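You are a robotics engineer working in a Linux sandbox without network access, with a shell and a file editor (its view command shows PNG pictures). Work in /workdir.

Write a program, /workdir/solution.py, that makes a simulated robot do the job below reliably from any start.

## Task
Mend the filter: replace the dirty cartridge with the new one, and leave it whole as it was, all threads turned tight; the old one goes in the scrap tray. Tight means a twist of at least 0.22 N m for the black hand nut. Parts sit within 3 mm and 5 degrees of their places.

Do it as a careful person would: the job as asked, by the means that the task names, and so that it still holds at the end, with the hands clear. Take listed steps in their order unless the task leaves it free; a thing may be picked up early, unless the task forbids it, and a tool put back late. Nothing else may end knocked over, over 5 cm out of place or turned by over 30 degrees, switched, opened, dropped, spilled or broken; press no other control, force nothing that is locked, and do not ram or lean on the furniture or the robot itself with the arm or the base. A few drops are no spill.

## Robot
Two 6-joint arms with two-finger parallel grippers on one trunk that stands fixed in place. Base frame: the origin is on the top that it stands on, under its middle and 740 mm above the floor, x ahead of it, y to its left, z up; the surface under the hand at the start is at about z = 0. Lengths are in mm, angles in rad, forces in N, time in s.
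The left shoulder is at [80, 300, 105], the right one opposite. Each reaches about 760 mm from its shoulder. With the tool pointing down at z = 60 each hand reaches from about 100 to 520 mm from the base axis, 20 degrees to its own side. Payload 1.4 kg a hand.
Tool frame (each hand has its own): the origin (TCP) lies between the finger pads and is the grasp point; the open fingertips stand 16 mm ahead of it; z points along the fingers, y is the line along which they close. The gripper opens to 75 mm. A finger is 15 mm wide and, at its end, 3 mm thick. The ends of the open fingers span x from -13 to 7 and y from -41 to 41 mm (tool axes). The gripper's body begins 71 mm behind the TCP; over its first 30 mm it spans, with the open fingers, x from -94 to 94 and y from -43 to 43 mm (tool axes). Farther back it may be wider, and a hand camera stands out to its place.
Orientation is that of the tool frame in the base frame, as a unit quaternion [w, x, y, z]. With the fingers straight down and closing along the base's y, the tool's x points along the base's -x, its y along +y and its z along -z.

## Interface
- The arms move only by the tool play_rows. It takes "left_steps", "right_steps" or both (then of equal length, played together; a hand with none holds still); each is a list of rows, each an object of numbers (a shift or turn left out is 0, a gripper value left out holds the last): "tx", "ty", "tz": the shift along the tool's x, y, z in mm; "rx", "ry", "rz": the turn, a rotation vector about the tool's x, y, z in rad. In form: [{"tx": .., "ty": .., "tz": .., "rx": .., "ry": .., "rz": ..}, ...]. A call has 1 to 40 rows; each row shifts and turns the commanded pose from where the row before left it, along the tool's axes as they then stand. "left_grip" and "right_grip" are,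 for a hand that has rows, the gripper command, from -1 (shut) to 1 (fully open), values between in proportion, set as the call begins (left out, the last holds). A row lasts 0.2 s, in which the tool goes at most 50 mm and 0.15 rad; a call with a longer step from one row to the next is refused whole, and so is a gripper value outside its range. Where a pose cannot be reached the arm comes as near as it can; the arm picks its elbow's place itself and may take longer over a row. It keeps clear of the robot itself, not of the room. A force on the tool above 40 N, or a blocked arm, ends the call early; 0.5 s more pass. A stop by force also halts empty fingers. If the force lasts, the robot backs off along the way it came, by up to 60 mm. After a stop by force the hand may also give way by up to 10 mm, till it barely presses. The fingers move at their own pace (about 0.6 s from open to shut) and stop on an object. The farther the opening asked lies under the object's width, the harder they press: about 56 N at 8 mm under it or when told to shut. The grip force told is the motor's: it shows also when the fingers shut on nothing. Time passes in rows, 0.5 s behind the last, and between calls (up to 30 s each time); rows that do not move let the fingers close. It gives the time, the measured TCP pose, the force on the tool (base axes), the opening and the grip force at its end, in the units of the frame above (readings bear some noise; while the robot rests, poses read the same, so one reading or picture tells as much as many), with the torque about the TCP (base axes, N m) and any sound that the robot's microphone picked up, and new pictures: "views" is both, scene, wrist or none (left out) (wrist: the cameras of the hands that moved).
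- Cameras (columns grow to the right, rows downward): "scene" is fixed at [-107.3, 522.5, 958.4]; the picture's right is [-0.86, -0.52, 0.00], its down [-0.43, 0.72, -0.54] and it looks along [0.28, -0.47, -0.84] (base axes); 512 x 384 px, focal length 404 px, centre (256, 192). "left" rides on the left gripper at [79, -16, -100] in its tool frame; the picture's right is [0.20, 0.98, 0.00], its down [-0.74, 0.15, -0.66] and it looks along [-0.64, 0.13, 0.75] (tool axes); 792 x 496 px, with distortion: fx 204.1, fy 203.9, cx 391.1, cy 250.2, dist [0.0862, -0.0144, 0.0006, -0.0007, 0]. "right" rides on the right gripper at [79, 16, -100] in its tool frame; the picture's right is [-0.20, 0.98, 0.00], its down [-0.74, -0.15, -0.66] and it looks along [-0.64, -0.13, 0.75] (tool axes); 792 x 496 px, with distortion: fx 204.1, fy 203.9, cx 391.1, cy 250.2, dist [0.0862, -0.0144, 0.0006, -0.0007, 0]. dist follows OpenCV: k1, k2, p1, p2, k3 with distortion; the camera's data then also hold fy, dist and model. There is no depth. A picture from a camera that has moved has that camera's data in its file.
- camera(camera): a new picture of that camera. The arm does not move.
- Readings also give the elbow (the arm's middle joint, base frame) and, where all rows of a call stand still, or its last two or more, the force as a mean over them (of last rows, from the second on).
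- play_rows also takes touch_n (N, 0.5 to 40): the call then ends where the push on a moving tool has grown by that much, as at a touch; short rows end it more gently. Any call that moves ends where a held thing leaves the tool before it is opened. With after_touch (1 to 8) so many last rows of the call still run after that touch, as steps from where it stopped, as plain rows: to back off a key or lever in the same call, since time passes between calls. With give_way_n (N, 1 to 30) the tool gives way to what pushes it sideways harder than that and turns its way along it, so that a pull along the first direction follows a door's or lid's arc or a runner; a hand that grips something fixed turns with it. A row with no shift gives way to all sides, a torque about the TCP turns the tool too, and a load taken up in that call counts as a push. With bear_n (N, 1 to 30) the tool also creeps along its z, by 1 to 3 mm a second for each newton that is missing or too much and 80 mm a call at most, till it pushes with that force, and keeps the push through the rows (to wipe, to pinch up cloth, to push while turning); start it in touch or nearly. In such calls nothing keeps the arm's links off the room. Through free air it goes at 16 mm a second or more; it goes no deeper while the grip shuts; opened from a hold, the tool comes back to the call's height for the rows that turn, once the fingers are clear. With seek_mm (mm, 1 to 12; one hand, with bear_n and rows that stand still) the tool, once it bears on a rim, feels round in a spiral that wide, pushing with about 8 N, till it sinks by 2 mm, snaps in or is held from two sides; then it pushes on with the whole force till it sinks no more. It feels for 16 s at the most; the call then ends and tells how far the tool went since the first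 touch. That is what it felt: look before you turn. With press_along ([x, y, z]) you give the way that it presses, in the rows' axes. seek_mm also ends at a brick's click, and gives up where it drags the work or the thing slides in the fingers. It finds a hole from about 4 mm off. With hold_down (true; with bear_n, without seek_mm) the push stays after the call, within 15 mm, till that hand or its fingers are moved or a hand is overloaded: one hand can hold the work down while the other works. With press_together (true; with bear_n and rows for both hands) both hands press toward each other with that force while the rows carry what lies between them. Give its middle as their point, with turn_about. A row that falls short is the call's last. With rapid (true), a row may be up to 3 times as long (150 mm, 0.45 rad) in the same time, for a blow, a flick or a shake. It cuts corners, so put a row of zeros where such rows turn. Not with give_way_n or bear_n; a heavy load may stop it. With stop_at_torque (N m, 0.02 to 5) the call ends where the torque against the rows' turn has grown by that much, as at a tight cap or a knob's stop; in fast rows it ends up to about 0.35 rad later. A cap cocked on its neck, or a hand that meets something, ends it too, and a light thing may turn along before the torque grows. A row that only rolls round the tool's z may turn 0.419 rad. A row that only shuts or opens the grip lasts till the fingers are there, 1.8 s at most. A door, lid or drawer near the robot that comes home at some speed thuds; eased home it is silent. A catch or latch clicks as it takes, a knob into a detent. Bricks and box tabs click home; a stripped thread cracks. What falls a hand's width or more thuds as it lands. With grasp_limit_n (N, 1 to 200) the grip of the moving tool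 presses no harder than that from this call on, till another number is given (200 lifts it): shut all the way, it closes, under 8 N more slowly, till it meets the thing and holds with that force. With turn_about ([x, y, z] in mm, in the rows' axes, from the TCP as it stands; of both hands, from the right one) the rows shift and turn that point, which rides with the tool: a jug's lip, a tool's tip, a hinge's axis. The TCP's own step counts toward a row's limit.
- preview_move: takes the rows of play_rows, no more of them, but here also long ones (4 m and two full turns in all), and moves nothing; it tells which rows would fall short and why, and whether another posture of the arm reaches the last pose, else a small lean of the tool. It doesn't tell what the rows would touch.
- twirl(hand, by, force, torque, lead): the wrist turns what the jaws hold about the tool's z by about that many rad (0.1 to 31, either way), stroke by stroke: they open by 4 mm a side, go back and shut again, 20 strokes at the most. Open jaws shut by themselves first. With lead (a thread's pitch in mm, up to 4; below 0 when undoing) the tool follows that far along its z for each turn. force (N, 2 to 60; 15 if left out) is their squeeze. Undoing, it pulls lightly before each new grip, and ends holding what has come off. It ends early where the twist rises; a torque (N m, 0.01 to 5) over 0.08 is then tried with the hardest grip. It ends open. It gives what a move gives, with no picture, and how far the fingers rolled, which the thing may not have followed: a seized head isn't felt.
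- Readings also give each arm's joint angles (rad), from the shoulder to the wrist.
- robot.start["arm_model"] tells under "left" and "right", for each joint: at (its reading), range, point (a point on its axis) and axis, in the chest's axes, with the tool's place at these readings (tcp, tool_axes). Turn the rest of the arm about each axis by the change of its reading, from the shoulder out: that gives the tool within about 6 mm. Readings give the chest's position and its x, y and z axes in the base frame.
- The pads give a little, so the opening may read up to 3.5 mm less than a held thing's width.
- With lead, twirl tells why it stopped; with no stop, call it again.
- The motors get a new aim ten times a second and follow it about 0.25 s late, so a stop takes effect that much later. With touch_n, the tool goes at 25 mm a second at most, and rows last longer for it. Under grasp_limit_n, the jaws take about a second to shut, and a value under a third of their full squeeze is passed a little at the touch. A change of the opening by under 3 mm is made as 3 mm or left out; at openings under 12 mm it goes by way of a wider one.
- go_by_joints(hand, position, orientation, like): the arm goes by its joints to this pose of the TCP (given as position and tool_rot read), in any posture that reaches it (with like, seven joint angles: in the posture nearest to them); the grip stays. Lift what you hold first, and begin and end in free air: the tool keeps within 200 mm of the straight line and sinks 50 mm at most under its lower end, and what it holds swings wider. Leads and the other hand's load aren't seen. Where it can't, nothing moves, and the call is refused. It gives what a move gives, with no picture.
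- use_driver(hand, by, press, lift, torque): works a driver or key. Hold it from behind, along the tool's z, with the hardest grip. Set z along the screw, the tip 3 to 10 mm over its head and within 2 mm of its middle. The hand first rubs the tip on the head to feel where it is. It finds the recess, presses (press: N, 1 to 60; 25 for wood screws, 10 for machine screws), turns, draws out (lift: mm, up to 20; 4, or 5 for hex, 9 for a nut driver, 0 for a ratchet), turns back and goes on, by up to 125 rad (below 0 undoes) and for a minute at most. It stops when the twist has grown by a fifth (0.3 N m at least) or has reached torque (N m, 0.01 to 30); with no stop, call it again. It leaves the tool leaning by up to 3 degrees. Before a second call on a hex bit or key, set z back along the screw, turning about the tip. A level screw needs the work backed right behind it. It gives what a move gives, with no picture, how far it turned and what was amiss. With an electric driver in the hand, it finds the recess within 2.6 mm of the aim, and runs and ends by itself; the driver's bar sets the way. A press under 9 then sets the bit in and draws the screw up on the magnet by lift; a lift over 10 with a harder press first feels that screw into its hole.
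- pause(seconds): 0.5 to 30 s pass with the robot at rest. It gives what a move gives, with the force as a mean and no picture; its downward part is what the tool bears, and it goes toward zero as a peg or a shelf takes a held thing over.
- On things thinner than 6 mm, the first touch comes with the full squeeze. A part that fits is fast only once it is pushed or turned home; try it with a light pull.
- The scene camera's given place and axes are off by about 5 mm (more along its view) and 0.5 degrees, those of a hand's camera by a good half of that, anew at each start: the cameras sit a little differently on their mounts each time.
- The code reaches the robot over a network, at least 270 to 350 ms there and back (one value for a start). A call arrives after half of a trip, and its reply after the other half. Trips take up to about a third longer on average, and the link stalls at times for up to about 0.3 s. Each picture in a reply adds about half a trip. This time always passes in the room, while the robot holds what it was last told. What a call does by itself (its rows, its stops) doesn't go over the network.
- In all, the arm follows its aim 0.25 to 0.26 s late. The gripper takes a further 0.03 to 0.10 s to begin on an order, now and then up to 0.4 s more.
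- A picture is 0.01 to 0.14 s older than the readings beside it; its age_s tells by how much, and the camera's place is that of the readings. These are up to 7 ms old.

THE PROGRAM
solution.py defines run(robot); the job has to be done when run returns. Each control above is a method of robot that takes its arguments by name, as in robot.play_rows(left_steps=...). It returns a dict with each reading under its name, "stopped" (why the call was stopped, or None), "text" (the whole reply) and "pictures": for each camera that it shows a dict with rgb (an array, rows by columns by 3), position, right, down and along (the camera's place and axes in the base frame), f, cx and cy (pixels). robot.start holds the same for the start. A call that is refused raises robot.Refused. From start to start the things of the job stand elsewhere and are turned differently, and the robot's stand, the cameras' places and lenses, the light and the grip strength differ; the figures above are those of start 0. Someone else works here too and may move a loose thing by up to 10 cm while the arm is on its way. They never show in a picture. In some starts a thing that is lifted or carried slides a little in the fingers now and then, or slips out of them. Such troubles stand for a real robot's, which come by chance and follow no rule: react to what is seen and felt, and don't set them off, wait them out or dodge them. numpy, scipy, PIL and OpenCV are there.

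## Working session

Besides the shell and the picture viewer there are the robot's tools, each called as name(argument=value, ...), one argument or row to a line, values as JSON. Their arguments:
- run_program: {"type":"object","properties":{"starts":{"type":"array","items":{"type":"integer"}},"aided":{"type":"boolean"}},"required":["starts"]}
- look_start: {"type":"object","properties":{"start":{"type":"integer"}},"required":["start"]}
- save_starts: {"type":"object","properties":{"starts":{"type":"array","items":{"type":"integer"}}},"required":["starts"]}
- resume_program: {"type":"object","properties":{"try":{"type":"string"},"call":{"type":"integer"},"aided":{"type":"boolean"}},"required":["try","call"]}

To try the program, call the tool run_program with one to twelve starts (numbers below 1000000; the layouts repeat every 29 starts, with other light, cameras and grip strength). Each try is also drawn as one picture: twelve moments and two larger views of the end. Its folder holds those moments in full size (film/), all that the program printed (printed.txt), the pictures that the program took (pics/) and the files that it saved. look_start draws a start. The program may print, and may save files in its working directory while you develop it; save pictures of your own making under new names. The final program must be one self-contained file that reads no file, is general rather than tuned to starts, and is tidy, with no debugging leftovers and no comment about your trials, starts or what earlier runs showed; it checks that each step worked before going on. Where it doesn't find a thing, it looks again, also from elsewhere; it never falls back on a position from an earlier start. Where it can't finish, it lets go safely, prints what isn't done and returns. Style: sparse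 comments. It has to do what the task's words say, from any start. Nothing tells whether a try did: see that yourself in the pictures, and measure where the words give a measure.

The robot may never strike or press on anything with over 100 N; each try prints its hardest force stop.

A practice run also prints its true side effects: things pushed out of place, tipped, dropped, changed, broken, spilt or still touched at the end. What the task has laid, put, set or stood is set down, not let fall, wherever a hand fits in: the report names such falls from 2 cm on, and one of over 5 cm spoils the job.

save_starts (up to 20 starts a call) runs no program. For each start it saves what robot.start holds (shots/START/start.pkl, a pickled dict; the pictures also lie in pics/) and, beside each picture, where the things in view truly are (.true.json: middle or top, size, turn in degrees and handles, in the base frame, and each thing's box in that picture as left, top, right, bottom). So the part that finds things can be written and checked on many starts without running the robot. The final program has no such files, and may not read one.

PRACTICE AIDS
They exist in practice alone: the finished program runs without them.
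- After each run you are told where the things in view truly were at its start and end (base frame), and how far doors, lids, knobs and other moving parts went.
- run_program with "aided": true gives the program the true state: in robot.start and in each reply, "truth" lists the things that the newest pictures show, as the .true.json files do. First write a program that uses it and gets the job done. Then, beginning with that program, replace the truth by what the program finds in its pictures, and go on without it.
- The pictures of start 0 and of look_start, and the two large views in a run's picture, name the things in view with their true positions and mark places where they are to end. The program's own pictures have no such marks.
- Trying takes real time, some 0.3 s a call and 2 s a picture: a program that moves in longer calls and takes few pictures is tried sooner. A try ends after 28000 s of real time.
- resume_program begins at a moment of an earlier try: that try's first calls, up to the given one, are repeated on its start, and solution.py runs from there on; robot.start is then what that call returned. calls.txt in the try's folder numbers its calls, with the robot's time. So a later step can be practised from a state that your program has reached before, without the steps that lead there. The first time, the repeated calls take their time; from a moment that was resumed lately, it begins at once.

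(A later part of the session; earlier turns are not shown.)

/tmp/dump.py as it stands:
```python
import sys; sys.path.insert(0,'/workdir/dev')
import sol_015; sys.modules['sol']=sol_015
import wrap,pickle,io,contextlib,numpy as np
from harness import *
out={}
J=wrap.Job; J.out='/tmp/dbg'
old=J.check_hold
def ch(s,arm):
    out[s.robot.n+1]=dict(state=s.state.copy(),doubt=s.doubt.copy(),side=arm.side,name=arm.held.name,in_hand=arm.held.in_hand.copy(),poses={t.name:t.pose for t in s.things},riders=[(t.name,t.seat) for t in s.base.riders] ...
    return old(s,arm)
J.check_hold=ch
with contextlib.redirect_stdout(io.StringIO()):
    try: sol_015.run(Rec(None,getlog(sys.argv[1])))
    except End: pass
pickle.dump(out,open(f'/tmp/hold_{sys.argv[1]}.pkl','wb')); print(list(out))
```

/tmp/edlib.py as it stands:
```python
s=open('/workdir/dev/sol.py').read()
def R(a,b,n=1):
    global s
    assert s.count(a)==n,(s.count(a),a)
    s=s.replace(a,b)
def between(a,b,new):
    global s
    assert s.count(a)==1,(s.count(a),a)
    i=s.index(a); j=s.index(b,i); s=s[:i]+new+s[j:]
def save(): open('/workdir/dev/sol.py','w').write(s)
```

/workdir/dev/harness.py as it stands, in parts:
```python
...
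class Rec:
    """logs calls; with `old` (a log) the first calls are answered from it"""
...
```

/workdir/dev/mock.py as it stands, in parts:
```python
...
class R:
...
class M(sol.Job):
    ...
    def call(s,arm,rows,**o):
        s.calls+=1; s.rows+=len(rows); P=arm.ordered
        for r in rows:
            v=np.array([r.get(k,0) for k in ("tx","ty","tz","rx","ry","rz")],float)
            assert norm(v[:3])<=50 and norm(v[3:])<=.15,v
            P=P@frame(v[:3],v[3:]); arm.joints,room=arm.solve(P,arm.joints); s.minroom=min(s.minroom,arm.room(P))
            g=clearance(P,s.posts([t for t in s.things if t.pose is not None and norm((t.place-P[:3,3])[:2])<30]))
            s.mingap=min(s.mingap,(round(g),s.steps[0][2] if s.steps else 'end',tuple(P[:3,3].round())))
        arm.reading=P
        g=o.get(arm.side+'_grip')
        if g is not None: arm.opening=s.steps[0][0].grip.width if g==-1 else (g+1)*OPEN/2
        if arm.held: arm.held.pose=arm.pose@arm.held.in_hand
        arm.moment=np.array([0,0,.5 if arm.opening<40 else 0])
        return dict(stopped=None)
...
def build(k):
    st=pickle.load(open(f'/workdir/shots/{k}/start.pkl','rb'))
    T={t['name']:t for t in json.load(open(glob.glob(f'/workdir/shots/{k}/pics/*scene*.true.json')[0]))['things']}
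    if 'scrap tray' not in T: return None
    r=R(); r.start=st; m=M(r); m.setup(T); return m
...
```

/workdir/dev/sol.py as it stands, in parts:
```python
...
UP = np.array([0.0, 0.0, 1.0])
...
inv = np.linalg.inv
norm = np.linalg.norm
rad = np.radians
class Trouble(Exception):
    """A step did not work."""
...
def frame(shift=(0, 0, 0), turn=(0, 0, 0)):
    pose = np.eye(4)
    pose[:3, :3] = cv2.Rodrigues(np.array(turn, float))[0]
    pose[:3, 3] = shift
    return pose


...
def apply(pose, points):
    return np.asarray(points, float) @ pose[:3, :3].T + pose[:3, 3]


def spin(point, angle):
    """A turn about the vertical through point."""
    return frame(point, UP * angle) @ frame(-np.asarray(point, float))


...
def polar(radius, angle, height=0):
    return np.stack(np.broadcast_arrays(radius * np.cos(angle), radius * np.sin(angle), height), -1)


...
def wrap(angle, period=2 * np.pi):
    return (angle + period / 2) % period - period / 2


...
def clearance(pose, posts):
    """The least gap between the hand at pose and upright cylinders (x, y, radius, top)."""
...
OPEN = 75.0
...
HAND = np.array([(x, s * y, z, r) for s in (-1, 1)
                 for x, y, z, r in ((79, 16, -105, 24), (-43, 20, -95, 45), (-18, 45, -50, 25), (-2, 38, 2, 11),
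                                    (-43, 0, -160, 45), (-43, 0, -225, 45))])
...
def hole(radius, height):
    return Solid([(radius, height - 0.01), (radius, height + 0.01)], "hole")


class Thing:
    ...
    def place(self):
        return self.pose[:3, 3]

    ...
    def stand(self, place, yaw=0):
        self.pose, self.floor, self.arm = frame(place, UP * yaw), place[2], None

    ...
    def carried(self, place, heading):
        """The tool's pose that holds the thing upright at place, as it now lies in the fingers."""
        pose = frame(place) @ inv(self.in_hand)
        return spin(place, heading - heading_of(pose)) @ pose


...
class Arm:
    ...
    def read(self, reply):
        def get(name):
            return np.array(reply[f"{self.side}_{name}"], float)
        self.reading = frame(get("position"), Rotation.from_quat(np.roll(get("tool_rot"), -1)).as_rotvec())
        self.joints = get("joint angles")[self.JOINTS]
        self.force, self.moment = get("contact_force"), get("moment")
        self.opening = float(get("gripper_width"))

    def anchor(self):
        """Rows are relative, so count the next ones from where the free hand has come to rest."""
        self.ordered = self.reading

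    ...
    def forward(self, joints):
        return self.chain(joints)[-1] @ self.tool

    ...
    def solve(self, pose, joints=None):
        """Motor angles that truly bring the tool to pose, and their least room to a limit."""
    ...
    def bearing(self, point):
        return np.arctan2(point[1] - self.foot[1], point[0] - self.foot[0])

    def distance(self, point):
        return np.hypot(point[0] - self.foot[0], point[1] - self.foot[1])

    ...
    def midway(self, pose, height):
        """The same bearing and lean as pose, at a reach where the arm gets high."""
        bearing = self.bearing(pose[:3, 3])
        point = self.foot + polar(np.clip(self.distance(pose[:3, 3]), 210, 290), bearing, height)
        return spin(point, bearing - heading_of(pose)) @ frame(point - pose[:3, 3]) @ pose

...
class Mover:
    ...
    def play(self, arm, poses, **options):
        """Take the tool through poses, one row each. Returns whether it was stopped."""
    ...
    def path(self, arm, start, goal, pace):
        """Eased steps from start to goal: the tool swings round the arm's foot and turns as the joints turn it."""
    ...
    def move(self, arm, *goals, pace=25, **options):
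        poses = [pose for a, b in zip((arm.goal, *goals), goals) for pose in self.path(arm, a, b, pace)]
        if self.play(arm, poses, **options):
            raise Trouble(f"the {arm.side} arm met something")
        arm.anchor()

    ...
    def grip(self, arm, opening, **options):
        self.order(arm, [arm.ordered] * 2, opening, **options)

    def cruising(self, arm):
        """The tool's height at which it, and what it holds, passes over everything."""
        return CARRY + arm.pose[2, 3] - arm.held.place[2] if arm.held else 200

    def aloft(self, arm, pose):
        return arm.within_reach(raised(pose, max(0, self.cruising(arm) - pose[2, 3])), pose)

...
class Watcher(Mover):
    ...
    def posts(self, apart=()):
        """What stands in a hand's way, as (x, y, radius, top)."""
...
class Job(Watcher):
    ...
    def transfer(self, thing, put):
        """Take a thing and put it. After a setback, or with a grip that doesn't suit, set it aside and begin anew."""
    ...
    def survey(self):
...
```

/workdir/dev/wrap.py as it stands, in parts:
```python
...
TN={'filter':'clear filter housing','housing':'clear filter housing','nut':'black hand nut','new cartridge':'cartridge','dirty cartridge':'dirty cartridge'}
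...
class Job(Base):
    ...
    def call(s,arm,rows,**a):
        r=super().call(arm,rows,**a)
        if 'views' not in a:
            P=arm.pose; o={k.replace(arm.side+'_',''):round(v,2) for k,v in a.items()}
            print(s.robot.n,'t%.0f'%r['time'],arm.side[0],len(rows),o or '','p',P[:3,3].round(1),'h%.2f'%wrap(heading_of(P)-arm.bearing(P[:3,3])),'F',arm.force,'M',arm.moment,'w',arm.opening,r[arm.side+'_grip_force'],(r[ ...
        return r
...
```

```bash
cd /workdir/dev; cat > /tmp/ed3.py <<'E'
from edlib import *
R('''"""Eased steps from start to goal: the tool swings round the arm's foot and turns as the joints turn it."""''','''"""Eased steps from start to goal, swinging round the arm's foot."""''')
between('''        first, last = (arm.solve(pose)[0]''','''    def move(self''','''        shares = even - 0.45 * np.sin(2 * np.pi * even) / (2 * np.pi)
        poses = [spin(arm.foot, swing * t) @ frame(shift * t) @ start @ frame(turn=turn * t) for t in shares]
        if norm(turn) > 0.3 and min(arm.solve(pose)[1] for pose in poses) < -0.03:
            # the shortest turn leaves the wrist's range, so turn the way that the joints do
            first, last = (arm.solve(pose)[0] + arm.errors[:6] for pose in (start, goal))
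            for pose, t in zip(poses[:-1], shares):
                pose[:3, :3] = arm.forward(first + t * (last - first))[:3, :3]
        return poses

''')
R('''# the top of the spout's pipe''','''TRUNK = np.array([(-10, 0, 50, 130), (-60, 0, 40, 1000)])
# the top of the spout's pipe''')
R("posts = [(-10, 0, 50, 130), (-60, 0, 40, 1000)] + [(*arm.foot[:2], 45, 10) for arm in self.arms]","posts = [*TRUNK] + [(*arm.foot[:2], 45, 10) for arm in self.arms]")
R("rooms += [room, *(norm","rooms += [room, clearance(pose, TRUNK) / 100, *(norm")
R("or between the hand and its own arm in dm","or between the hand and the robot in dm")
save()
E
cd /tmp; python ed3.py; cd /workdir/dev; cat > mockf.py <<'E'
"""coverage of fallen poses: python mockf.py seed count"""
from mock import *
import copy
rng=np.random.default_rng(int(sys.argv[1])); cache={}
for i in range(int(sys.argv[2])):
    k=int(rng.integers(29))
    if k not in cache:
        m=build(k)
        with contextlib.redirect_stdout(io.StringIO()): m.survey()
        cache[k]=m
    m=copy.deepcopy(cache[k]); m.steps=Job(m.robot).steps and [(m.nut,m.put_aside,'x')]
    which=rng.choice(['new','housing','nut','nut2','old'],p=[.3,.3,.1,.1,.2]) if len(sys.argv)<4 else sys.argv[3]
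    t=getattr(m,which.rstrip('2')); arm=m.arms[0 if which=='old' else 1 if which=='new' else int(m.base.place[1]<0)]
    m.base.riders={'new':[],'old':[],'housing':[m.new],'nut':[m.new,m.housing]}[which.rstrip('2')]
    if which!='old': m.new.pose=None
    t.pose=None
    while True:
        p=arm.foot+polar(rng.uniform(170,400),rng.uniform(-1.2,1.2)); po=m.posts()
        if (norm(po[:,:2]-p[:2],axis=1)-po[:,2]).min()>t.height/2+25 and (p[0]<360 or abs(p[1])>330): break
    yaw=rng.uniform(-np.pi,np.pi); t.stand(p,yaw); t.pitch=2 if which=='nut2' else 1
    put={'old':m.put_in_tray,'nut':m.screw_on,'nut2':m.screw_on}.get(which,m.put_on_base)
    m.steps=[(t,put,'x')]; m.minroom=9; m.mingap=(99,); m.low=99; f=io.StringIO(); t0=time.time(); ok=True
    with contextlib.redirect_stdout(f):
        try: m.transfer(t,put)
        except Trouble as e: print('GAVE UP',e); ok=False
    L=f.getvalue().split('\n'); sb=[l for l in L if l.startswith('Set')]
    print('OK ' if ok and not sb else 'ok ' if ok else 'BAD',k,which,arm.side[0],'r%.0f b%.1f yaw%.0f'%(arm.distance(p),arm.bearing(p),np.degrees(wrap(yaw-arm.bearing(p)))),'room %.2f gap %d low %d'%(m.minroom,m.mingap[0],m.low),'%.0fs'%(time.time()-t0),'|',' | '.join((l.split('] ')[1].split(' spout')[0] if l[0]=='t' else 'd%.0f '%norm(np.array(l.split('[')[1].split(']')[0].split(),float)-p)+l.split('] ')[1]) for l in [l for l in L if l.startswith(('take','spot'))][:2]),sb[:1] or '',flush=True)
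E
python - <<'E'
s=open('/workdir/dev/mock.py').read()
s=s.replace("            s.mingap=min(","""            t=arm.held
            if t and (P@t.in_hand)[2,2]<.98 and P[2,3]>t.radius+35:
                s.low=min(getattr(s,'low',99),apply(P@t.in_hand@t.body,polar(t.radius,rad(np.arange(0,360,20))[:,None],(0,t.height)).reshape(-1,3))[:,2].min())
            s.low=min(getattr(s,'low',99),(apply(P,HAND[:,:3])[:,2]-HAND[:,3])[HAND[:,3]>12].min())
            s.mingap=min(""")
s=s.replace("norm((t.place-P[:3,3])[:2])<30","norm((apply(t.pose@t.body,UP*t.grip.level if t.grip else UP)-P[:3,3])[:2])<30 or t.pitch")
open('/workdir/dev/mock.py','w').write(s)
E
(timeout 550 python mockf.py 1 30 > /tmp/m1.txt 2>&1 & timeout 550 python mockf.py 2 30 > /tmp/m2.txt 2>&1; wait); cat /tmp/m1.txt /tmp/m2.txt | sort -k3,3 | cut -c1-230
```

```text
OK  11 housing r r234 b-0.8 yaw-144 room 0.09 gap 70 low 18 2s | tilt 45.0 turn 0.63 merit 38 | d60 328 33 lean -45 turn 2.0 
OK  13 housing l r393 b0.7 yaw67 room 0.04 gap 39 low -1 2s | tilt -10.0 turn 1.17 merit -543 | d63 324 40 lean 80 turn 0.75 
OK  15 housing l r383 b0.3 yaw-155 room 0.08 gap 20 low 19 2s | tilt 45.0 turn 0.44 merit 29 | d3 303 33 lean -45 turn 2.0 
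OK  16 housing l r368 b0.9 yaw-62 room 0.04 gap 26 low 6 2s | tilt -10.0 turn -1.08 merit -320 | d47 320 44 lean 80 turn 0.0 
OK  17 housing r r393 b-1.1 yaw-160 room 0.11 gap 87 low 19 2s | tilt 45.0 turn 0.36 merit 40 | d159 236 33 lean -45 turn 2.0 
OK  19 housing l r316 b1.1 yaw2 room 0.02 gap 53 low 0 2s | tilt -10.0 turn 0.03 merit -544 | d56 328 40 lean 80 turn -0.75 
OK  2 housing r r329 b-0.4 yaw30 room 0.03 gap 66 low -1 2s | tilt -10.0 turn 0.53 merit -511 | d56 328 42 lean 80 turn 0.5 
OK  20 housing l r338 b0.2 yaw-90 room 0.05 gap 50 low 22 2s | tilt -10.0 turn -1.58 merit 29 | d58 322 39 lean 80 turn 1.0 
OK  21 housing l r379 b1.1 yaw138 room 0.10 gap 51 low 24 2s | tilt 45.0 turn -0.74 merit 38 | d42 311 33 lean -45 turn 2.0 
OK  22 housing l r334 b-0.7 yaw60 room 0.03 gap -23 low 19 2s | tilt -10.0 turn 1.04 merit -12 | d55 258 28 lean 80 turn -1.0 
OK  25 housing l r328 b0.1 yaw-172 room 0.09 gap 17 low 20 2s | tilt 35.0 turn 0.13 merit 26 | d61 321 33 lean -55 turn 2.0 
OK  5 housing r r205 b-0.2 yaw70 room 0.03 gap 46 low 18 2s | tilt -10.0 turn 1.23 merit 31 | d50 320 42 lean 80 turn 0.5 
OK  8 housing l r235 b-0.4 yaw-42 room 0.01 gap 15 low 19 2s | tilt -10.0 turn -0.73 merit 28 | d28 258 18 lean 80 turn 0.25 
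ok  13 housing l r386 b0.6 yaw-8 room 0.06 gap 46 low 19 3s | tilt -45.0 turn -0.13 merit -3163 | tilt -10.0 turn -0.62 merit 34 ['Setback with the housing: the left arm cannot reach [408. 529. 145.]']
ok  20 housing l r381 b0.5 yaw-26 room 0.06 gap 46 low 18 3s | tilt -45.0 turn -0.45 merit -3165 | tilt -10.0 turn -0.27 merit 33 ['Setback with the housing: the left arm cannot reach [443. 459. 137.]']
ok  20 housing l r391 b0.5 yaw57 room 0.06 gap 46 low 18 3s | tilt -45.0 turn 0.34 merit -3164 | tilt -10.0 turn -0.27 merit 33 ['Setback with the housing: the right arm cannot reach [246. 156. 173.]']
OK  0 new r r360 b-0.9 yaw-106 room 0.03 gap 80 low 28 2s | tilt 45.0 turn 1.3 merit 34 | d93 292 34 lean -45 turn 1.75 
OK  10 new r r230 b-0.2 yaw-63 room 0.04 gap 77 low 28 2s | tilt 45.0 turn -1.1 merit 35 | d41 323 34 lean -45 turn 1.75 
OK  11 new r r185 b-0.8 yaw28 room 0.04 gap 35 low 10 2s | tilt -25.0 turn 0.48 merit 25 | d38 298 42 lean 65 turn -0.5 
OK  11 new r r220 b0.3 yaw91 room 0.03 gap 49 low 31 3s | tilt -35.0 turn -1.56 merit 32 | d41 323 45 lean 55 turn 0.0 
OK  11 new r r230 b0.6 yaw-113 room 0.03 gap 37 low 28 3s | tilt 45.0 turn 1.16 merit 35 | d38 277 34 lean -45 turn -1.75 
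OK  11 new r r250 b0.0 yaw139 room 0.06 gap 78 low 28 2s | tilt 45.0 turn -0.71 merit 38 | d34 305 33 lean -45 turn 2.0 
OK  12 new r r179 b0.1 yaw-19 room 0.03 gap 35 low 10 3s | tilt -25.0 turn -0.32 merit 26 | d40 294 42 lean 65 turn -0.5 
OK  13 new r r264 b0.0 yaw31 room 0.06 gap 49 low 28 3s | tilt 45.0 turn 0.55 merit 39 | d30 288 33 lean -45 turn 2.0 
OK  14 new r r172 b0.3 yaw59 room 0.03 gap 30 low 28 3s | tilt 45.0 turn 1.03 merit 36 | d47 272 33 lean -45 turn -2.0 
OK  14 new r r306 b-0.6 yaw155 room 0.03 gap 54 low 28 2s | tilt 45.0 turn -0.43 merit 39 | d29 322 34 lean -45 turn 1.75 
OK  14 new r r392 b-0.2 yaw-60 room 0.02 gap 54 low 28 3s | tilt 45.0 turn -1.05 merit 36 | d26 313 34 lean -45 turn 1.75 
OK  16 new r r171 b1.0 yaw6 room 0.03 gap 35 low 10 3s | tilt -25.0 turn 0.1 merit 27 | d42 288 42 lean 65 turn -0.5 
OK  17 new r r383 b0.7 yaw145 room 0.05 gap 12 low 30 3s | tilt 35.0 turn -0.6 merit 18 | d102 252 33 lean -55 turn -2.0 
OK  18 new r r339 b-0.7 yaw4 room 0.03 gap 69 low 28 3s | tilt 45.0 turn 0.07 merit 42 | d51 295 34 lean -45 turn 1.75 
OK  22 new r r282 b-0.7 yaw-93 room 0.04 gap 58 low 25 3s | tilt -45.0 turn -1.62 merit 33 | d53 325 45 lean 45 turn -0.0 
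OK  24 new r r193 b-1.1 yaw136 room 0.04 gap 44 low 28 3s | tilt 45.0 turn -0.77 merit 37 | d25 320 33 lean -45 turn 2.0 
OK  24 new r r357 b-1.0 yaw92 room 0.04 gap 44 low 31 2s | tilt -35.0 turn 1.61 merit 31 | d122 265 45 lean 55 turn 0.0 
OK  24 new r r363 b-0.3 yaw-174 room 0.02 gap 44 low 28 3s | tilt 45.0 turn 0.1 merit 41 | d26 315 34 lean -45 turn 1.75 
OK  25 new r r229 b-1.0 yaw-29 room 0.06 gap 48 low 28 3s | tilt 45.0 turn -0.5 merit 39 | d8 308 33 lean -45 turn 2.0 
OK  3 new r r278 b0.2 yaw33 room 0.03 gap 66 low 28 2s | tilt 45.0 turn 0.58 merit 39 | d25 314 34 lean -45 turn -1.75 
OK  8 new r r229 b-0.1 yaw119 room 0.03 gap 44 low 28 3s | tilt 45.0 turn -1.06 merit 36 | d42 324 34 lean -45 turn 1.75 
BAD 0 nut r r290 b-0.5 yaw-11 room 0.11 gap 83 low 99 3s | tilt -45.0 turn -0.2 merit -1634 | tilt -45.0 turn -0.22 merit -980 ['Setback with the nut: the right arm cannot reach [ 329. -435.   70.]']
OK  13 nut l r208 b-0.3 yaw-49 room 0.02 gap -31 low 4 8s | tilt 45.0 turn 0.77 merit -227 | d236 -71 34 lean -45 turn -1.75 
OK  2 nut r r178 b-0.8 yaw106 room -0.01 gap 33 low 6 7s | tilt -45.0 turn 1.85 merit 32 | d33 315 42 lean 45 turn -0.5 
OK  22 nut l r363 b0.5 yaw-80 room 0.03 gap 6 low 6 7s | tilt -45.0 turn -1.39 merit -323 | d93 230 39 lean 45 turn 1.0 
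OK  25 nut l r295 b-0.7 yaw-140 room -0.01 gap -33 low 4 9s | tilt 45.0 turn 0.7 merit -243 | d13 257 30 lean -45 turn 1.5 
ok  25 nut l r337 b0.4 yaw-46 room -0.03 gap 35 low 6 8s | tilt -45.0 turn -0.8 merit -1688 | tilt -45.0 turn -0.75 merit -562 ['Setback with the nut: the left arm cannot reach [384. 417.  75.]']
ok  26 nut r r200 b-0.3 yaw-11 room -0.01 gap 33 low 6 8s | tilt -45.0 turn -0.2 merit -634 | d11 321 42 lean 45 turn -0.5 ['Setback with the nut: the right arm cannot reach [ 260. -363.   40.]']
ok  28 nut r r389 b-0.8 yaw54 room -0.03 gap 33 low 6 8s | tilt 45.0 turn -2.2 merit -2072 | tilt -45.0 turn -0.56 merit -563 ['Setback with the nut: the right arm cannot reach [ 333. -586.   86.]']
OK  11 nut2 r r278 b0.5 yaw-168 room 0.02 gap -37 low 4 11s | tilt 45.0 turn -0.0 merit 42 | d12 323 36 lean -45 turn -1.5 
OK  14 nut2 r r240 b-0.1 yaw-125 room 0.03 gap 18 low 4 8s | tilt 45.0 turn 0.0 merit 42 | d21 328 36 lean -45 turn -1.5 
OK  18 nut2 l r391 b0.1 yaw93 room -0.00 gap 24 low 6 8s | tilt 45.0 turn 0.5 merit 39 | d7 319 34 lean -45 turn -1.75 
OK  26 nut2 r r238 b0.6 yaw-28 room -0.02 gap -39 low 4 9s | tilt 45.0 turn 0.0 merit 42 | d25 316 36 lean -45 turn -1.5 
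ok  7 nut2 r r213 b-1.1 yaw-20 room -0.01 gap 33 low 6 9s | tilt 45.0 turn -0.5 merit 39 | d8 321 36 lean -45 turn 1.5 ['Setback with the nut: the right arm cannot reach [ 164. -484.  117.]']
OK  11 old l r225 b-0.8 yaw8 room 0.06 gap 11 low 58 1s | tilt 30.0 turn 0.15 merit 19 
OK  13 old l r343 b0.1 yaw-67 room 0.03 gap 23 low 59 1s | tilt 20.0 turn -1.16 merit -3 
OK  15 old l r317 b-0.3 yaw90 room 0.04 gap 26 low 58 1s | tilt 30.0 turn -1.57 merit 18 
OK  16 old l r394 b0.2 yaw83 room 0.03 gap 11 low 58 1s | tilt 30.0 turn 1.45 merit 15 
OK  18 old l r365 b0.3 yaw96 room 0.03 gap 26 low 58 1s | tilt 30.0 turn -1.47 merit 14 
OK  19 old l r355 b0.8 yaw-28 room 0.11 gap 11 low 54 2s | tilt 30.0 turn -0.48 merit 39 | d117 313 45 lean 30 turn 0.0 
OK  24 old l r325 b1.0 yaw60 room 0.09 gap 11 low 58 1s | tilt 30.0 turn 1.05 merit 5 
OK  3 old l r271 b0.9 yaw-13 room 0.11 gap 25 low 58 1s | tilt 30.0 turn -0.23 merit 17 
OK  3 old l r369 b0.7 yaw159 room 0.11 gap 25 low 58 1s | tilt 30.0 turn -0.37 merit 27 
OK  8 old l r273 b-0.4 yaw-137 room 0.09 gap -6 low 55 2s | tilt 20.0 turn 0.74 merit -84 | d407 311 38 lean 20 turn -0.0 
```

```bash
cd /workdir/dev
cat > exp.py <<'E'
import wrap,sol
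from wrap import *
PLAN=[('new',2),('nut',4),('housing',2),('old',2)]
class Job(wrap.Job):
    sab=0
    def travel(s,arm,goal,**o):
        if arm.held and s.sab:
            s.sab=0; t=arm.held
            a=arm.midway(s.aloft(arm,arm.goal),s.cruising(arm)); s.move(arm,s.aloft(arm,arm.goal),a,pace=18)
            spot=arm.foot+polar(260,s.rng.uniform(-.1,.4)*arm.outward+(0.9 if arm.outward>0 else 0))
            b=arm.midway(t.carried(spot,arm.bearing(spot)),s.cruising(arm)); 
            c=spin(arm.foot,s.rng.choice([-.25,.25]))@b
            s.move(arm,c,pace=18)
            s.play(arm,s.path(arm,arm.goal,b,18)[:2]); 
            arm.held=None; t.arm=None
            s.play(arm,s.path(arm,arm.goal,spin(c[:3,3],0)@b@inv(c)@b,18),grip=OPEN); arm.anchor()
            s.call(arm,[{}]*5)
            print('#### DROPPED',t.name,s.robot.truths.get(TN[t.name]))
            raise Trouble('dropped on purpose')
        return super().travel(arm,goal,**o)
    def mend(s):
        s.rng=np.random.default_rng(int(abs(s.arms[0].reading[0,3])*10))
        s.survey()
        for name,n in PLAN:
            t=getattr(s,name)
            for k in range(n):
                s.sab=1; print('==== DROP TEST',name,k,'call',s.robot.n)
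                try: s.transfer(t,s.put_aside)
                except Trouble as e: print('#### FAILED',e); break
                print('#### RESULT',s.robot.truths.get(TN[t.name]))
sol.Job=Job
def run(robot): sol.run(Rec(robot))
E
cat > ../solution.py <<'E'
import sys
sys.path.insert(0,'/workdir/dev')
from exp import run
E
```

```text
(no output)
```

run_program(
  starts=[4,10],
  aided=true,
)

```text
start 4: the program crashed; ended at 0 s after 0 calls; force stops 0; side effects: none; picture: runs/017_start4/film.png
truly, at the start (base frame, mm): water filter base middle [189.0, 47.0, 76.0], turned -47.0 degrees; cartridge middle [150.0, -221.0, 45.0], turned -99.0 degrees; clear filter housing middle [202.0, 8.0, 87.0], turned -47.0 degrees; black hand nut middle [202.0, 8.0, 153.0], turned -47.0 degrees; dirty cartridge middle [202.0, 8.0, 75.0], turned -47.0 degrees; scrap top [205.0, 380.0, 4.0], turned -90.0 degrees; scrap tray middle [205.0, 380.0, 15.0], turned -90.0 degrees; leaflet middle [489.0, 56.0, 133.0], turned -107.0 degrees
truly, at the end (base frame, mm): water filter base middle [189.0, 47.0, 76.0], turned -47.0 degrees; cartridge middle [150.0, -221.0, 45.0], turned -99.0 degrees; clear filter housing middle [202.0, 8.0, 87.0], turned -47.0 degrees; black hand nut middle [202.0, 8.0, 153.0], turned -47.0 degrees; dirty cartridge middle [202.0, 8.0, 75.0], turned -47.0 degrees; scrap top [205.0, 380.0, 4.0], turned -90.0 degrees; scrap tray middle [205.0, 380.0, 15.0], turned -90.0 degrees; leaflet middle [489.0, 56.0, 133.0], turned -107.0 degrees
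Traceback (most recent call last):
  File "solution.py", line 3, in <module>
    from exp import run
  File "/workdir/dev/exp.py", line 4, in <module>
    class Job(wrap.Job):
              ^^^^^^^^
AttributeError: 'function' object has no attribute 'Job'

start 10: the program crashed; ended at 0 s after 0 calls; force stops 0; side effects: none; picture: runs/017_start10/film.png
truly, at the start (base frame, mm): water filter base middle [225.0, 11.0, 76.0], turned -74.0 degrees; cartridge middle [193.0, -159.0, 45.0], turned 7.0 degrees; clear filter housing middle [218.0, -29.0, 87.0], turned -74.0 degrees; black hand nut middle [218.0, -29.0, 153.0], turned -74.0 degrees; dirty cartridge middle [218.0, -29.0, 75.0], turned -74.0 degrees; scrap top [255.0, 330.0, 4.0], turned -90.0 degrees; scrap tray middle [255.0, 330.0, 15.0], turned -90.0 degrees; leaflet middle [469.0, -30.0, 133.0], turned -86.0 degrees
truly, at the end (base frame, mm): water filter base middle [225.0, 11.0, 76.0], turned -74.0 degrees; cartridge middle [193.0, -159.0, 45.0], turned 7.0 degrees; clear filter housing middle [218.0, -29.0, 87.0], turned -74.0 degrees; black hand nut middle [218.0, -29.0, 153.0], turned -74.0 degrees; dirty cartridge middle [218.0, -29.0, 75.0], turned -74.0 degrees; scrap top [255.0, 330.0, 4.0], turned -90.0 degrees; scrap tray middle [255.0, 330.0, 15.0], turned -90.0 degrees; leaflet middle [469.0, -30.0, 133.0], turned -86.0 degrees
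Traceback (most recent call last):
  File "solution.py", line 3, in <module>
    from exp import run
  File "/workdir/dev/exp.py", line 4, in <module>
    class Job(wrap.Job):
              ^^^^^^^^
AttributeError: 'function' object has no attribute 'Job'
```

```bash
cd /workdir/dev; sed -i 's/^import wrap,sol$/import sol/; s/^class Job(wrap.Job):/class Job(Job):/' exp.py; python -c "import exp; print(exp.Job.__mro__)"
```

```text
(<class 'exp.Job'>, <class 'wrap.Job'>, <class 'sol.Job'>, <class 'sol.Watcher'>, <class 'sol.Mover'>, <class 'object'>)
```

run_program(
  starts=[4,10],
  aided=true,
)

```text
start 4: the program ran to its end; ended at 1616 s after 597 calls; force stops 1, the hardest at 40 N; side effects: wf new was dropped, not set down; wf housing was dropped, not set down; picture: runs/018_start4/film.png
truly, at the start (base frame, mm): water filter base middle [189.0, 47.0, 76.0], turned -47.0 degrees; cartridge middle [150.0, -221.0, 45.0], turned -99.0 degrees; clear filter housing middle [202.0, 8.0, 87.0], turned -47.0 degrees; black hand nut middle [202.0, 8.0, 153.0], turned -47.0 degrees; dirty cartridge middle [202.0, 8.0, 75.0], turned -47.0 degrees; scrap top [205.0, 380.0, 4.0], turned -90.0 degrees; scrap tray middle [205.0, 380.0, 15.0], turned -90.0 degrees; leaflet middle [489.0, 56.0, 133.0], turned -107.0 degrees
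truly, at the end (base frame, mm): water filter base middle [189.0, 47.0, 76.0], turned -47.0 degrees; cartridge middle [336.0, -217.0, 45.0], turned -74.0 degrees; clear filter housing middle [197.0, 376.0, 61.0], turned -2.0 degrees; black hand nut middle [338.0, 219.0, 9.0], turned -152.0 degrees; dirty cartridge middle [202.0, 9.0, 75.0], turned -49.0 degrees; scrap top [217.0, 356.0, 4.0], turned -96.0 degrees; scrap tray middle [217.0, 356.0, 15.0], turned -96.0 degrees; leaflet middle [489.0, 56.0, 133.0], turned -107.0 degrees
, 0)]
Setback with the dirty cartridge: it is not seen where it stood
586 t1593 l 2 {'grip': 1.0} p [193.1  10.7 198.5] h0.50 F [ 1.2 -0.9  0.9] M [ 0.01 -0.02  0.01] w 75.1 0.0  stops so far: 1, the hardest at 40 N
587 t1594 l 1  p [193.3  10.  199.9] h0.51 F [-0.1  0.7 -2. ] M [0.   0.   0.01] w 75.1 0.1  stops so far: 1, the hardest at 40 N
take dirty cartridge pitch 0 True left [197.   7.  30.] tilt 30.0 turn 0.5 merit 37 spout 98
588 t1596 l 3 {'grip': 1.0} p [193.3   9.9 200.1] h0.50 F [-1.1  1.3 -2.3] M [-0.06 -0.01  0.02] w 75.1 0.1  stops so far: 1, the hardest at 40 N
589   see filter n 94 match 0.51 med 0.20 surprise 2 at [201.8   4.8  -0.3] tilt [-0.1  0. ] truth [197.0, 376.0, 61.0] -20.0 142 FAIL
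589   see filter n 94 match 0.51 med 0.20 surprise 2 at [201.8   4.8  -0.3] tilt [-0.1  0. ] truth [197.0, 376.0, 61.0] -20.0 142 FAIL
search filter [(0.39, [202.0, 5.0], 0, 0)]
Setback with the dirty cartridge: it is not seen where it stood
590 t1599 l 2 {'grip': 1.0} p [193.3   9.8 200.2] h0.50 F [ 0.1  0.8 -0.5] M [-0.01  0.    0.04] w 75.1 0.0  stops so far: 1, the hardest at 40 N
591 t1600 l 1  p [193.3   9.8 200.2] h0.50 F [-0.4  0.1 -0.7] M [-0.05  0.01  0.04] w 75.1 0.1  stops so far: 1, the hardest at 40 N
take dirty cartridge pitch 0 True left [197.   7.  30.] tilt 30.0 turn 0.5 merit 37 spout 98
592 t1602 l 3 {'grip': 1.0} p [193.9  10.6 199.9] h0.51 F [ 0.7 -0.4 -1.1] M [-0.01 -0.02 -0.02] w 75.1 0.1  stops so far: 1, the hardest at 40 N
593   see filter n 95 match 0.53 med 0.16 surprise 4 at [202.5   5.3  -0.8] tilt [-0.1  0. ] truth [197.0, 376.0, 61.0] -20.0 142 FAIL
593   see filter n 95 match 0.52 med 0.16 surprise 4 at [202.5   5.3  -0.8] tilt [-0.1  0. ] truth [197.0, 376.0, 61.0] -20.0 142 FAIL
search filter [(0.39, [160.0, 27.0], 0, 0)]
Setback with the dirty cartridge: it is not seen where it stood
594 t1606 l 2 {'grip': 1.0} p [193.8  10.6 199.9] h0.51 F [-0.2 -0.4  0.4] M [ 0.01 -0.02  0.  ] w 75.1 0.0  stops so far: 1, the hardest at 40 N
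595 t1607 l 1  p [193.8  10.6 199.9] h0.51 F [0.1 0.5 0.5] M [ 0.02  0.02 -0.01] w 75.1 0.2  stops so far: 1, the hardest at 40 N
#### FAILED there were too many setbacks with the dirty cartridge
The filter is mended.
596 t1608 l 2 {'grip': 1.0} p [193.8  10.6 199.9] h0.51 F [-0.9  0.2  0.1] M [-0.02 -0.02  0.  ] w 75.1 0.0  stops so far: 1, the hardest at 40 N
597 t1615 l 31  p [246.7 415.5 215.6] h-0.01 F [-1.1 -1.3 -2.5] M [0.04 0.   0.  ] w 75.1 0.0  stops so far: 1, the hardest at 40 N

start 10: the program ran to its end; ended at 2363 s after 873 calls; force stops 1, the hardest at 40 N; side effects: wf old was dropped, not set down; wf housing was dropped, not set down; wf new was dropped, not set down; picture: runs/018_start10/film.png
truly, at the start (base frame, mm): water filter base middle [225.0, 11.0, 76.0], turned -74.0 degrees; cartridge middle [193.0, -159.0, 45.0], turned 7.0 degrees; clear filter housing middle [218.0, -29.0, 87.0], turned -74.0 degrees; black hand nut middle [218.0, -29.0, 153.0], turned -74.0 degrees; dirty cartridge middle [218.0, -29.0, 75.0], turned -74.0 degrees; scrap top [255.0, 330.0, 4.0], turned -90.0 degrees; scrap tray middle [255.0, 330.0, 15.0], turned -90.0 degrees; leaflet middle [469.0, -30.0, 133.0], turned -86.0 degrees
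truly, at the end (base frame, mm): water filter base middle [225.0, 11.0, 76.0], turned -74.0 degrees; cartridge middle [292.0, -171.0, 45.0], turned -23.0 degrees; clear filter housing middle [303.0, -383.0, 57.0], turned -152.0 degrees; black hand nut middle [409.0, -438.0, 9.0], turned -21.0 degrees; dirty cartridge middle [308.0, -283.0, 29.0], turned 93.0 degrees; scrap top [255.0, 330.0, 4.0], turned -90.0 degrees; leaflet middle [506.0, -29.0, 133.0], turned -81.0 degrees; scrap tray middle [255.0, 330.0, 15.0], turned -90.0 degrees
1 N stops so far: 1, the hardest at 40 N
860 t2315 r 1  p [ 427.7 -142.5  158.6] h1.90 F [ 1.9  2.  -2.2] M [ 0.31 -0.9   0.05] w 74.8 0.0  hardest press of base, trunk or arm so far: 31 N stops so far: 1, the hardest at 40 N
search dirty cartridge [(0.35, [60.0, -296.0], 0, 0), (0.45, [53.0, -297.0], 4, 1)]
862 t2320 r 40  p [ 428.  -141.9  159.3] h1.90 F [-0.6 -0.6 -5.6] M [ 0.38 -0.96  0.02] w 74.8 0.1  hardest press of base, trunk or arm so far: 31 N stops so far: 1, the hardest at 40 N
search dirty cartridge [(0.26, [231.0, -245.0], 0, 0), (0.34, [244.0, -306.0], 42, 1)]
864 t2324 r 40  p [ 428.6 -141.6  161.4] h1.90 F [ 3.6  2.5 -2.3] M [ 0.33 -0.89  0.02] w 74.8 0.0  hardest press of base, trunk or arm so far: 31 N stops so far: 1, the hardest at 40 N
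865 t2325 r 1  p [ 428.6 -141.6  161.5] h1.90 F [ 0.3  1.7 -4.3] M [ 0.36 -0.95  0.02] w 74.8 0.0  hardest press of base, trunk or arm so far: 31 N stops so far: 1, the hardest at 40 N
866 t2329 l 18  p [308.4 197.5 201.1] h-0.01 F [-0.1 -0.9  0.1] M [-0.05  0.01 -0.03] w 75.0 0.1  hardest press of base, trunk or arm so far: 31 N stops so far: 1, the hardest at 40 N
search dirty cartridge [(0.3, [268.0, 266.0], 0, 0), (0.51, [297.0, 351.0], 90, 1)]
867   see dirty cartridge n 36 match 0.46 med 0.68 surprise 1 at [296.8 350.9   1.4] tilt [0.  0.1] truth [308.0, -283.0, 29.0] -4.0 90 FAIL
868 t2340 l 15  p [139.7 141.  198.6] h0.00 F [ 0.8 -0.1  1.8] M [-0.04  0.   -0.02] w 75.0 0.1  hardest press of base, trunk or arm so far: 31 N stops so far: 1, the hardest at 40 N
search dirty cartridge [(0.31, [-8.0, -22.0], 0, 0), (0.44, [257.0, 275.0], 0, 1)]
870 t2350 l 16  p [222.  232.4 202.3] h-0.00 F [ 0.9 -1.   0.9] M [-0.01  0.01 -0.03] w 75.0 0.0  hardest press of base, trunk or arm so far: 31 N stops so far: 1, the hardest at 40 N
search dirty cartridge [(0.32, [382.0, 110.0], 0, 0), (0.5, [161.0, 300.0], 90, 1)]
871   see dirty cartridge n 36 match 0.71 med 0.19 surprise 1 at [160.9 299.1   1.1] tilt [0. 0.] truth [308.0, -283.0, 29.0] -4.0 90 
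#### FAILED there were too many setbacks with the dirty cartridge
The filter is mended.
872 t2358 l 2 {'grip': 1.0} p [221.8 232.5 202. ] h-0.00 F [ 1.  -0.5  1.6] M [ 0.01 -0.02 -0.03] w 75.0 0.1  hardest press of base, trunk or arm so far: 31 N stops so far: 1, the hardest at 40 N
873 t2363 l 19  p [246.5 415.3 212. ] h-0.00 F [-0.4  0.  -1.9] M [ 0.02 -0.06 -0.02] w 75.0 0.1  hardest press of base, trunk or arm so far: 31 N stops so far: 1, the hardest at 40 N
```

```bash
cd /workdir; ls; ls runs | tail -20
```

```text
dev
pics
runs
shots
solution.py
start0
010_start0
011_start0
012_start0
013_start0
014_start4
015_start1
015_start10
015_start4
015_start6
016_start13
016_start15
016_start19
016_start24
016_start6
016_start8
017_start10
017_start4
018_start10
018_start4
tmp
```

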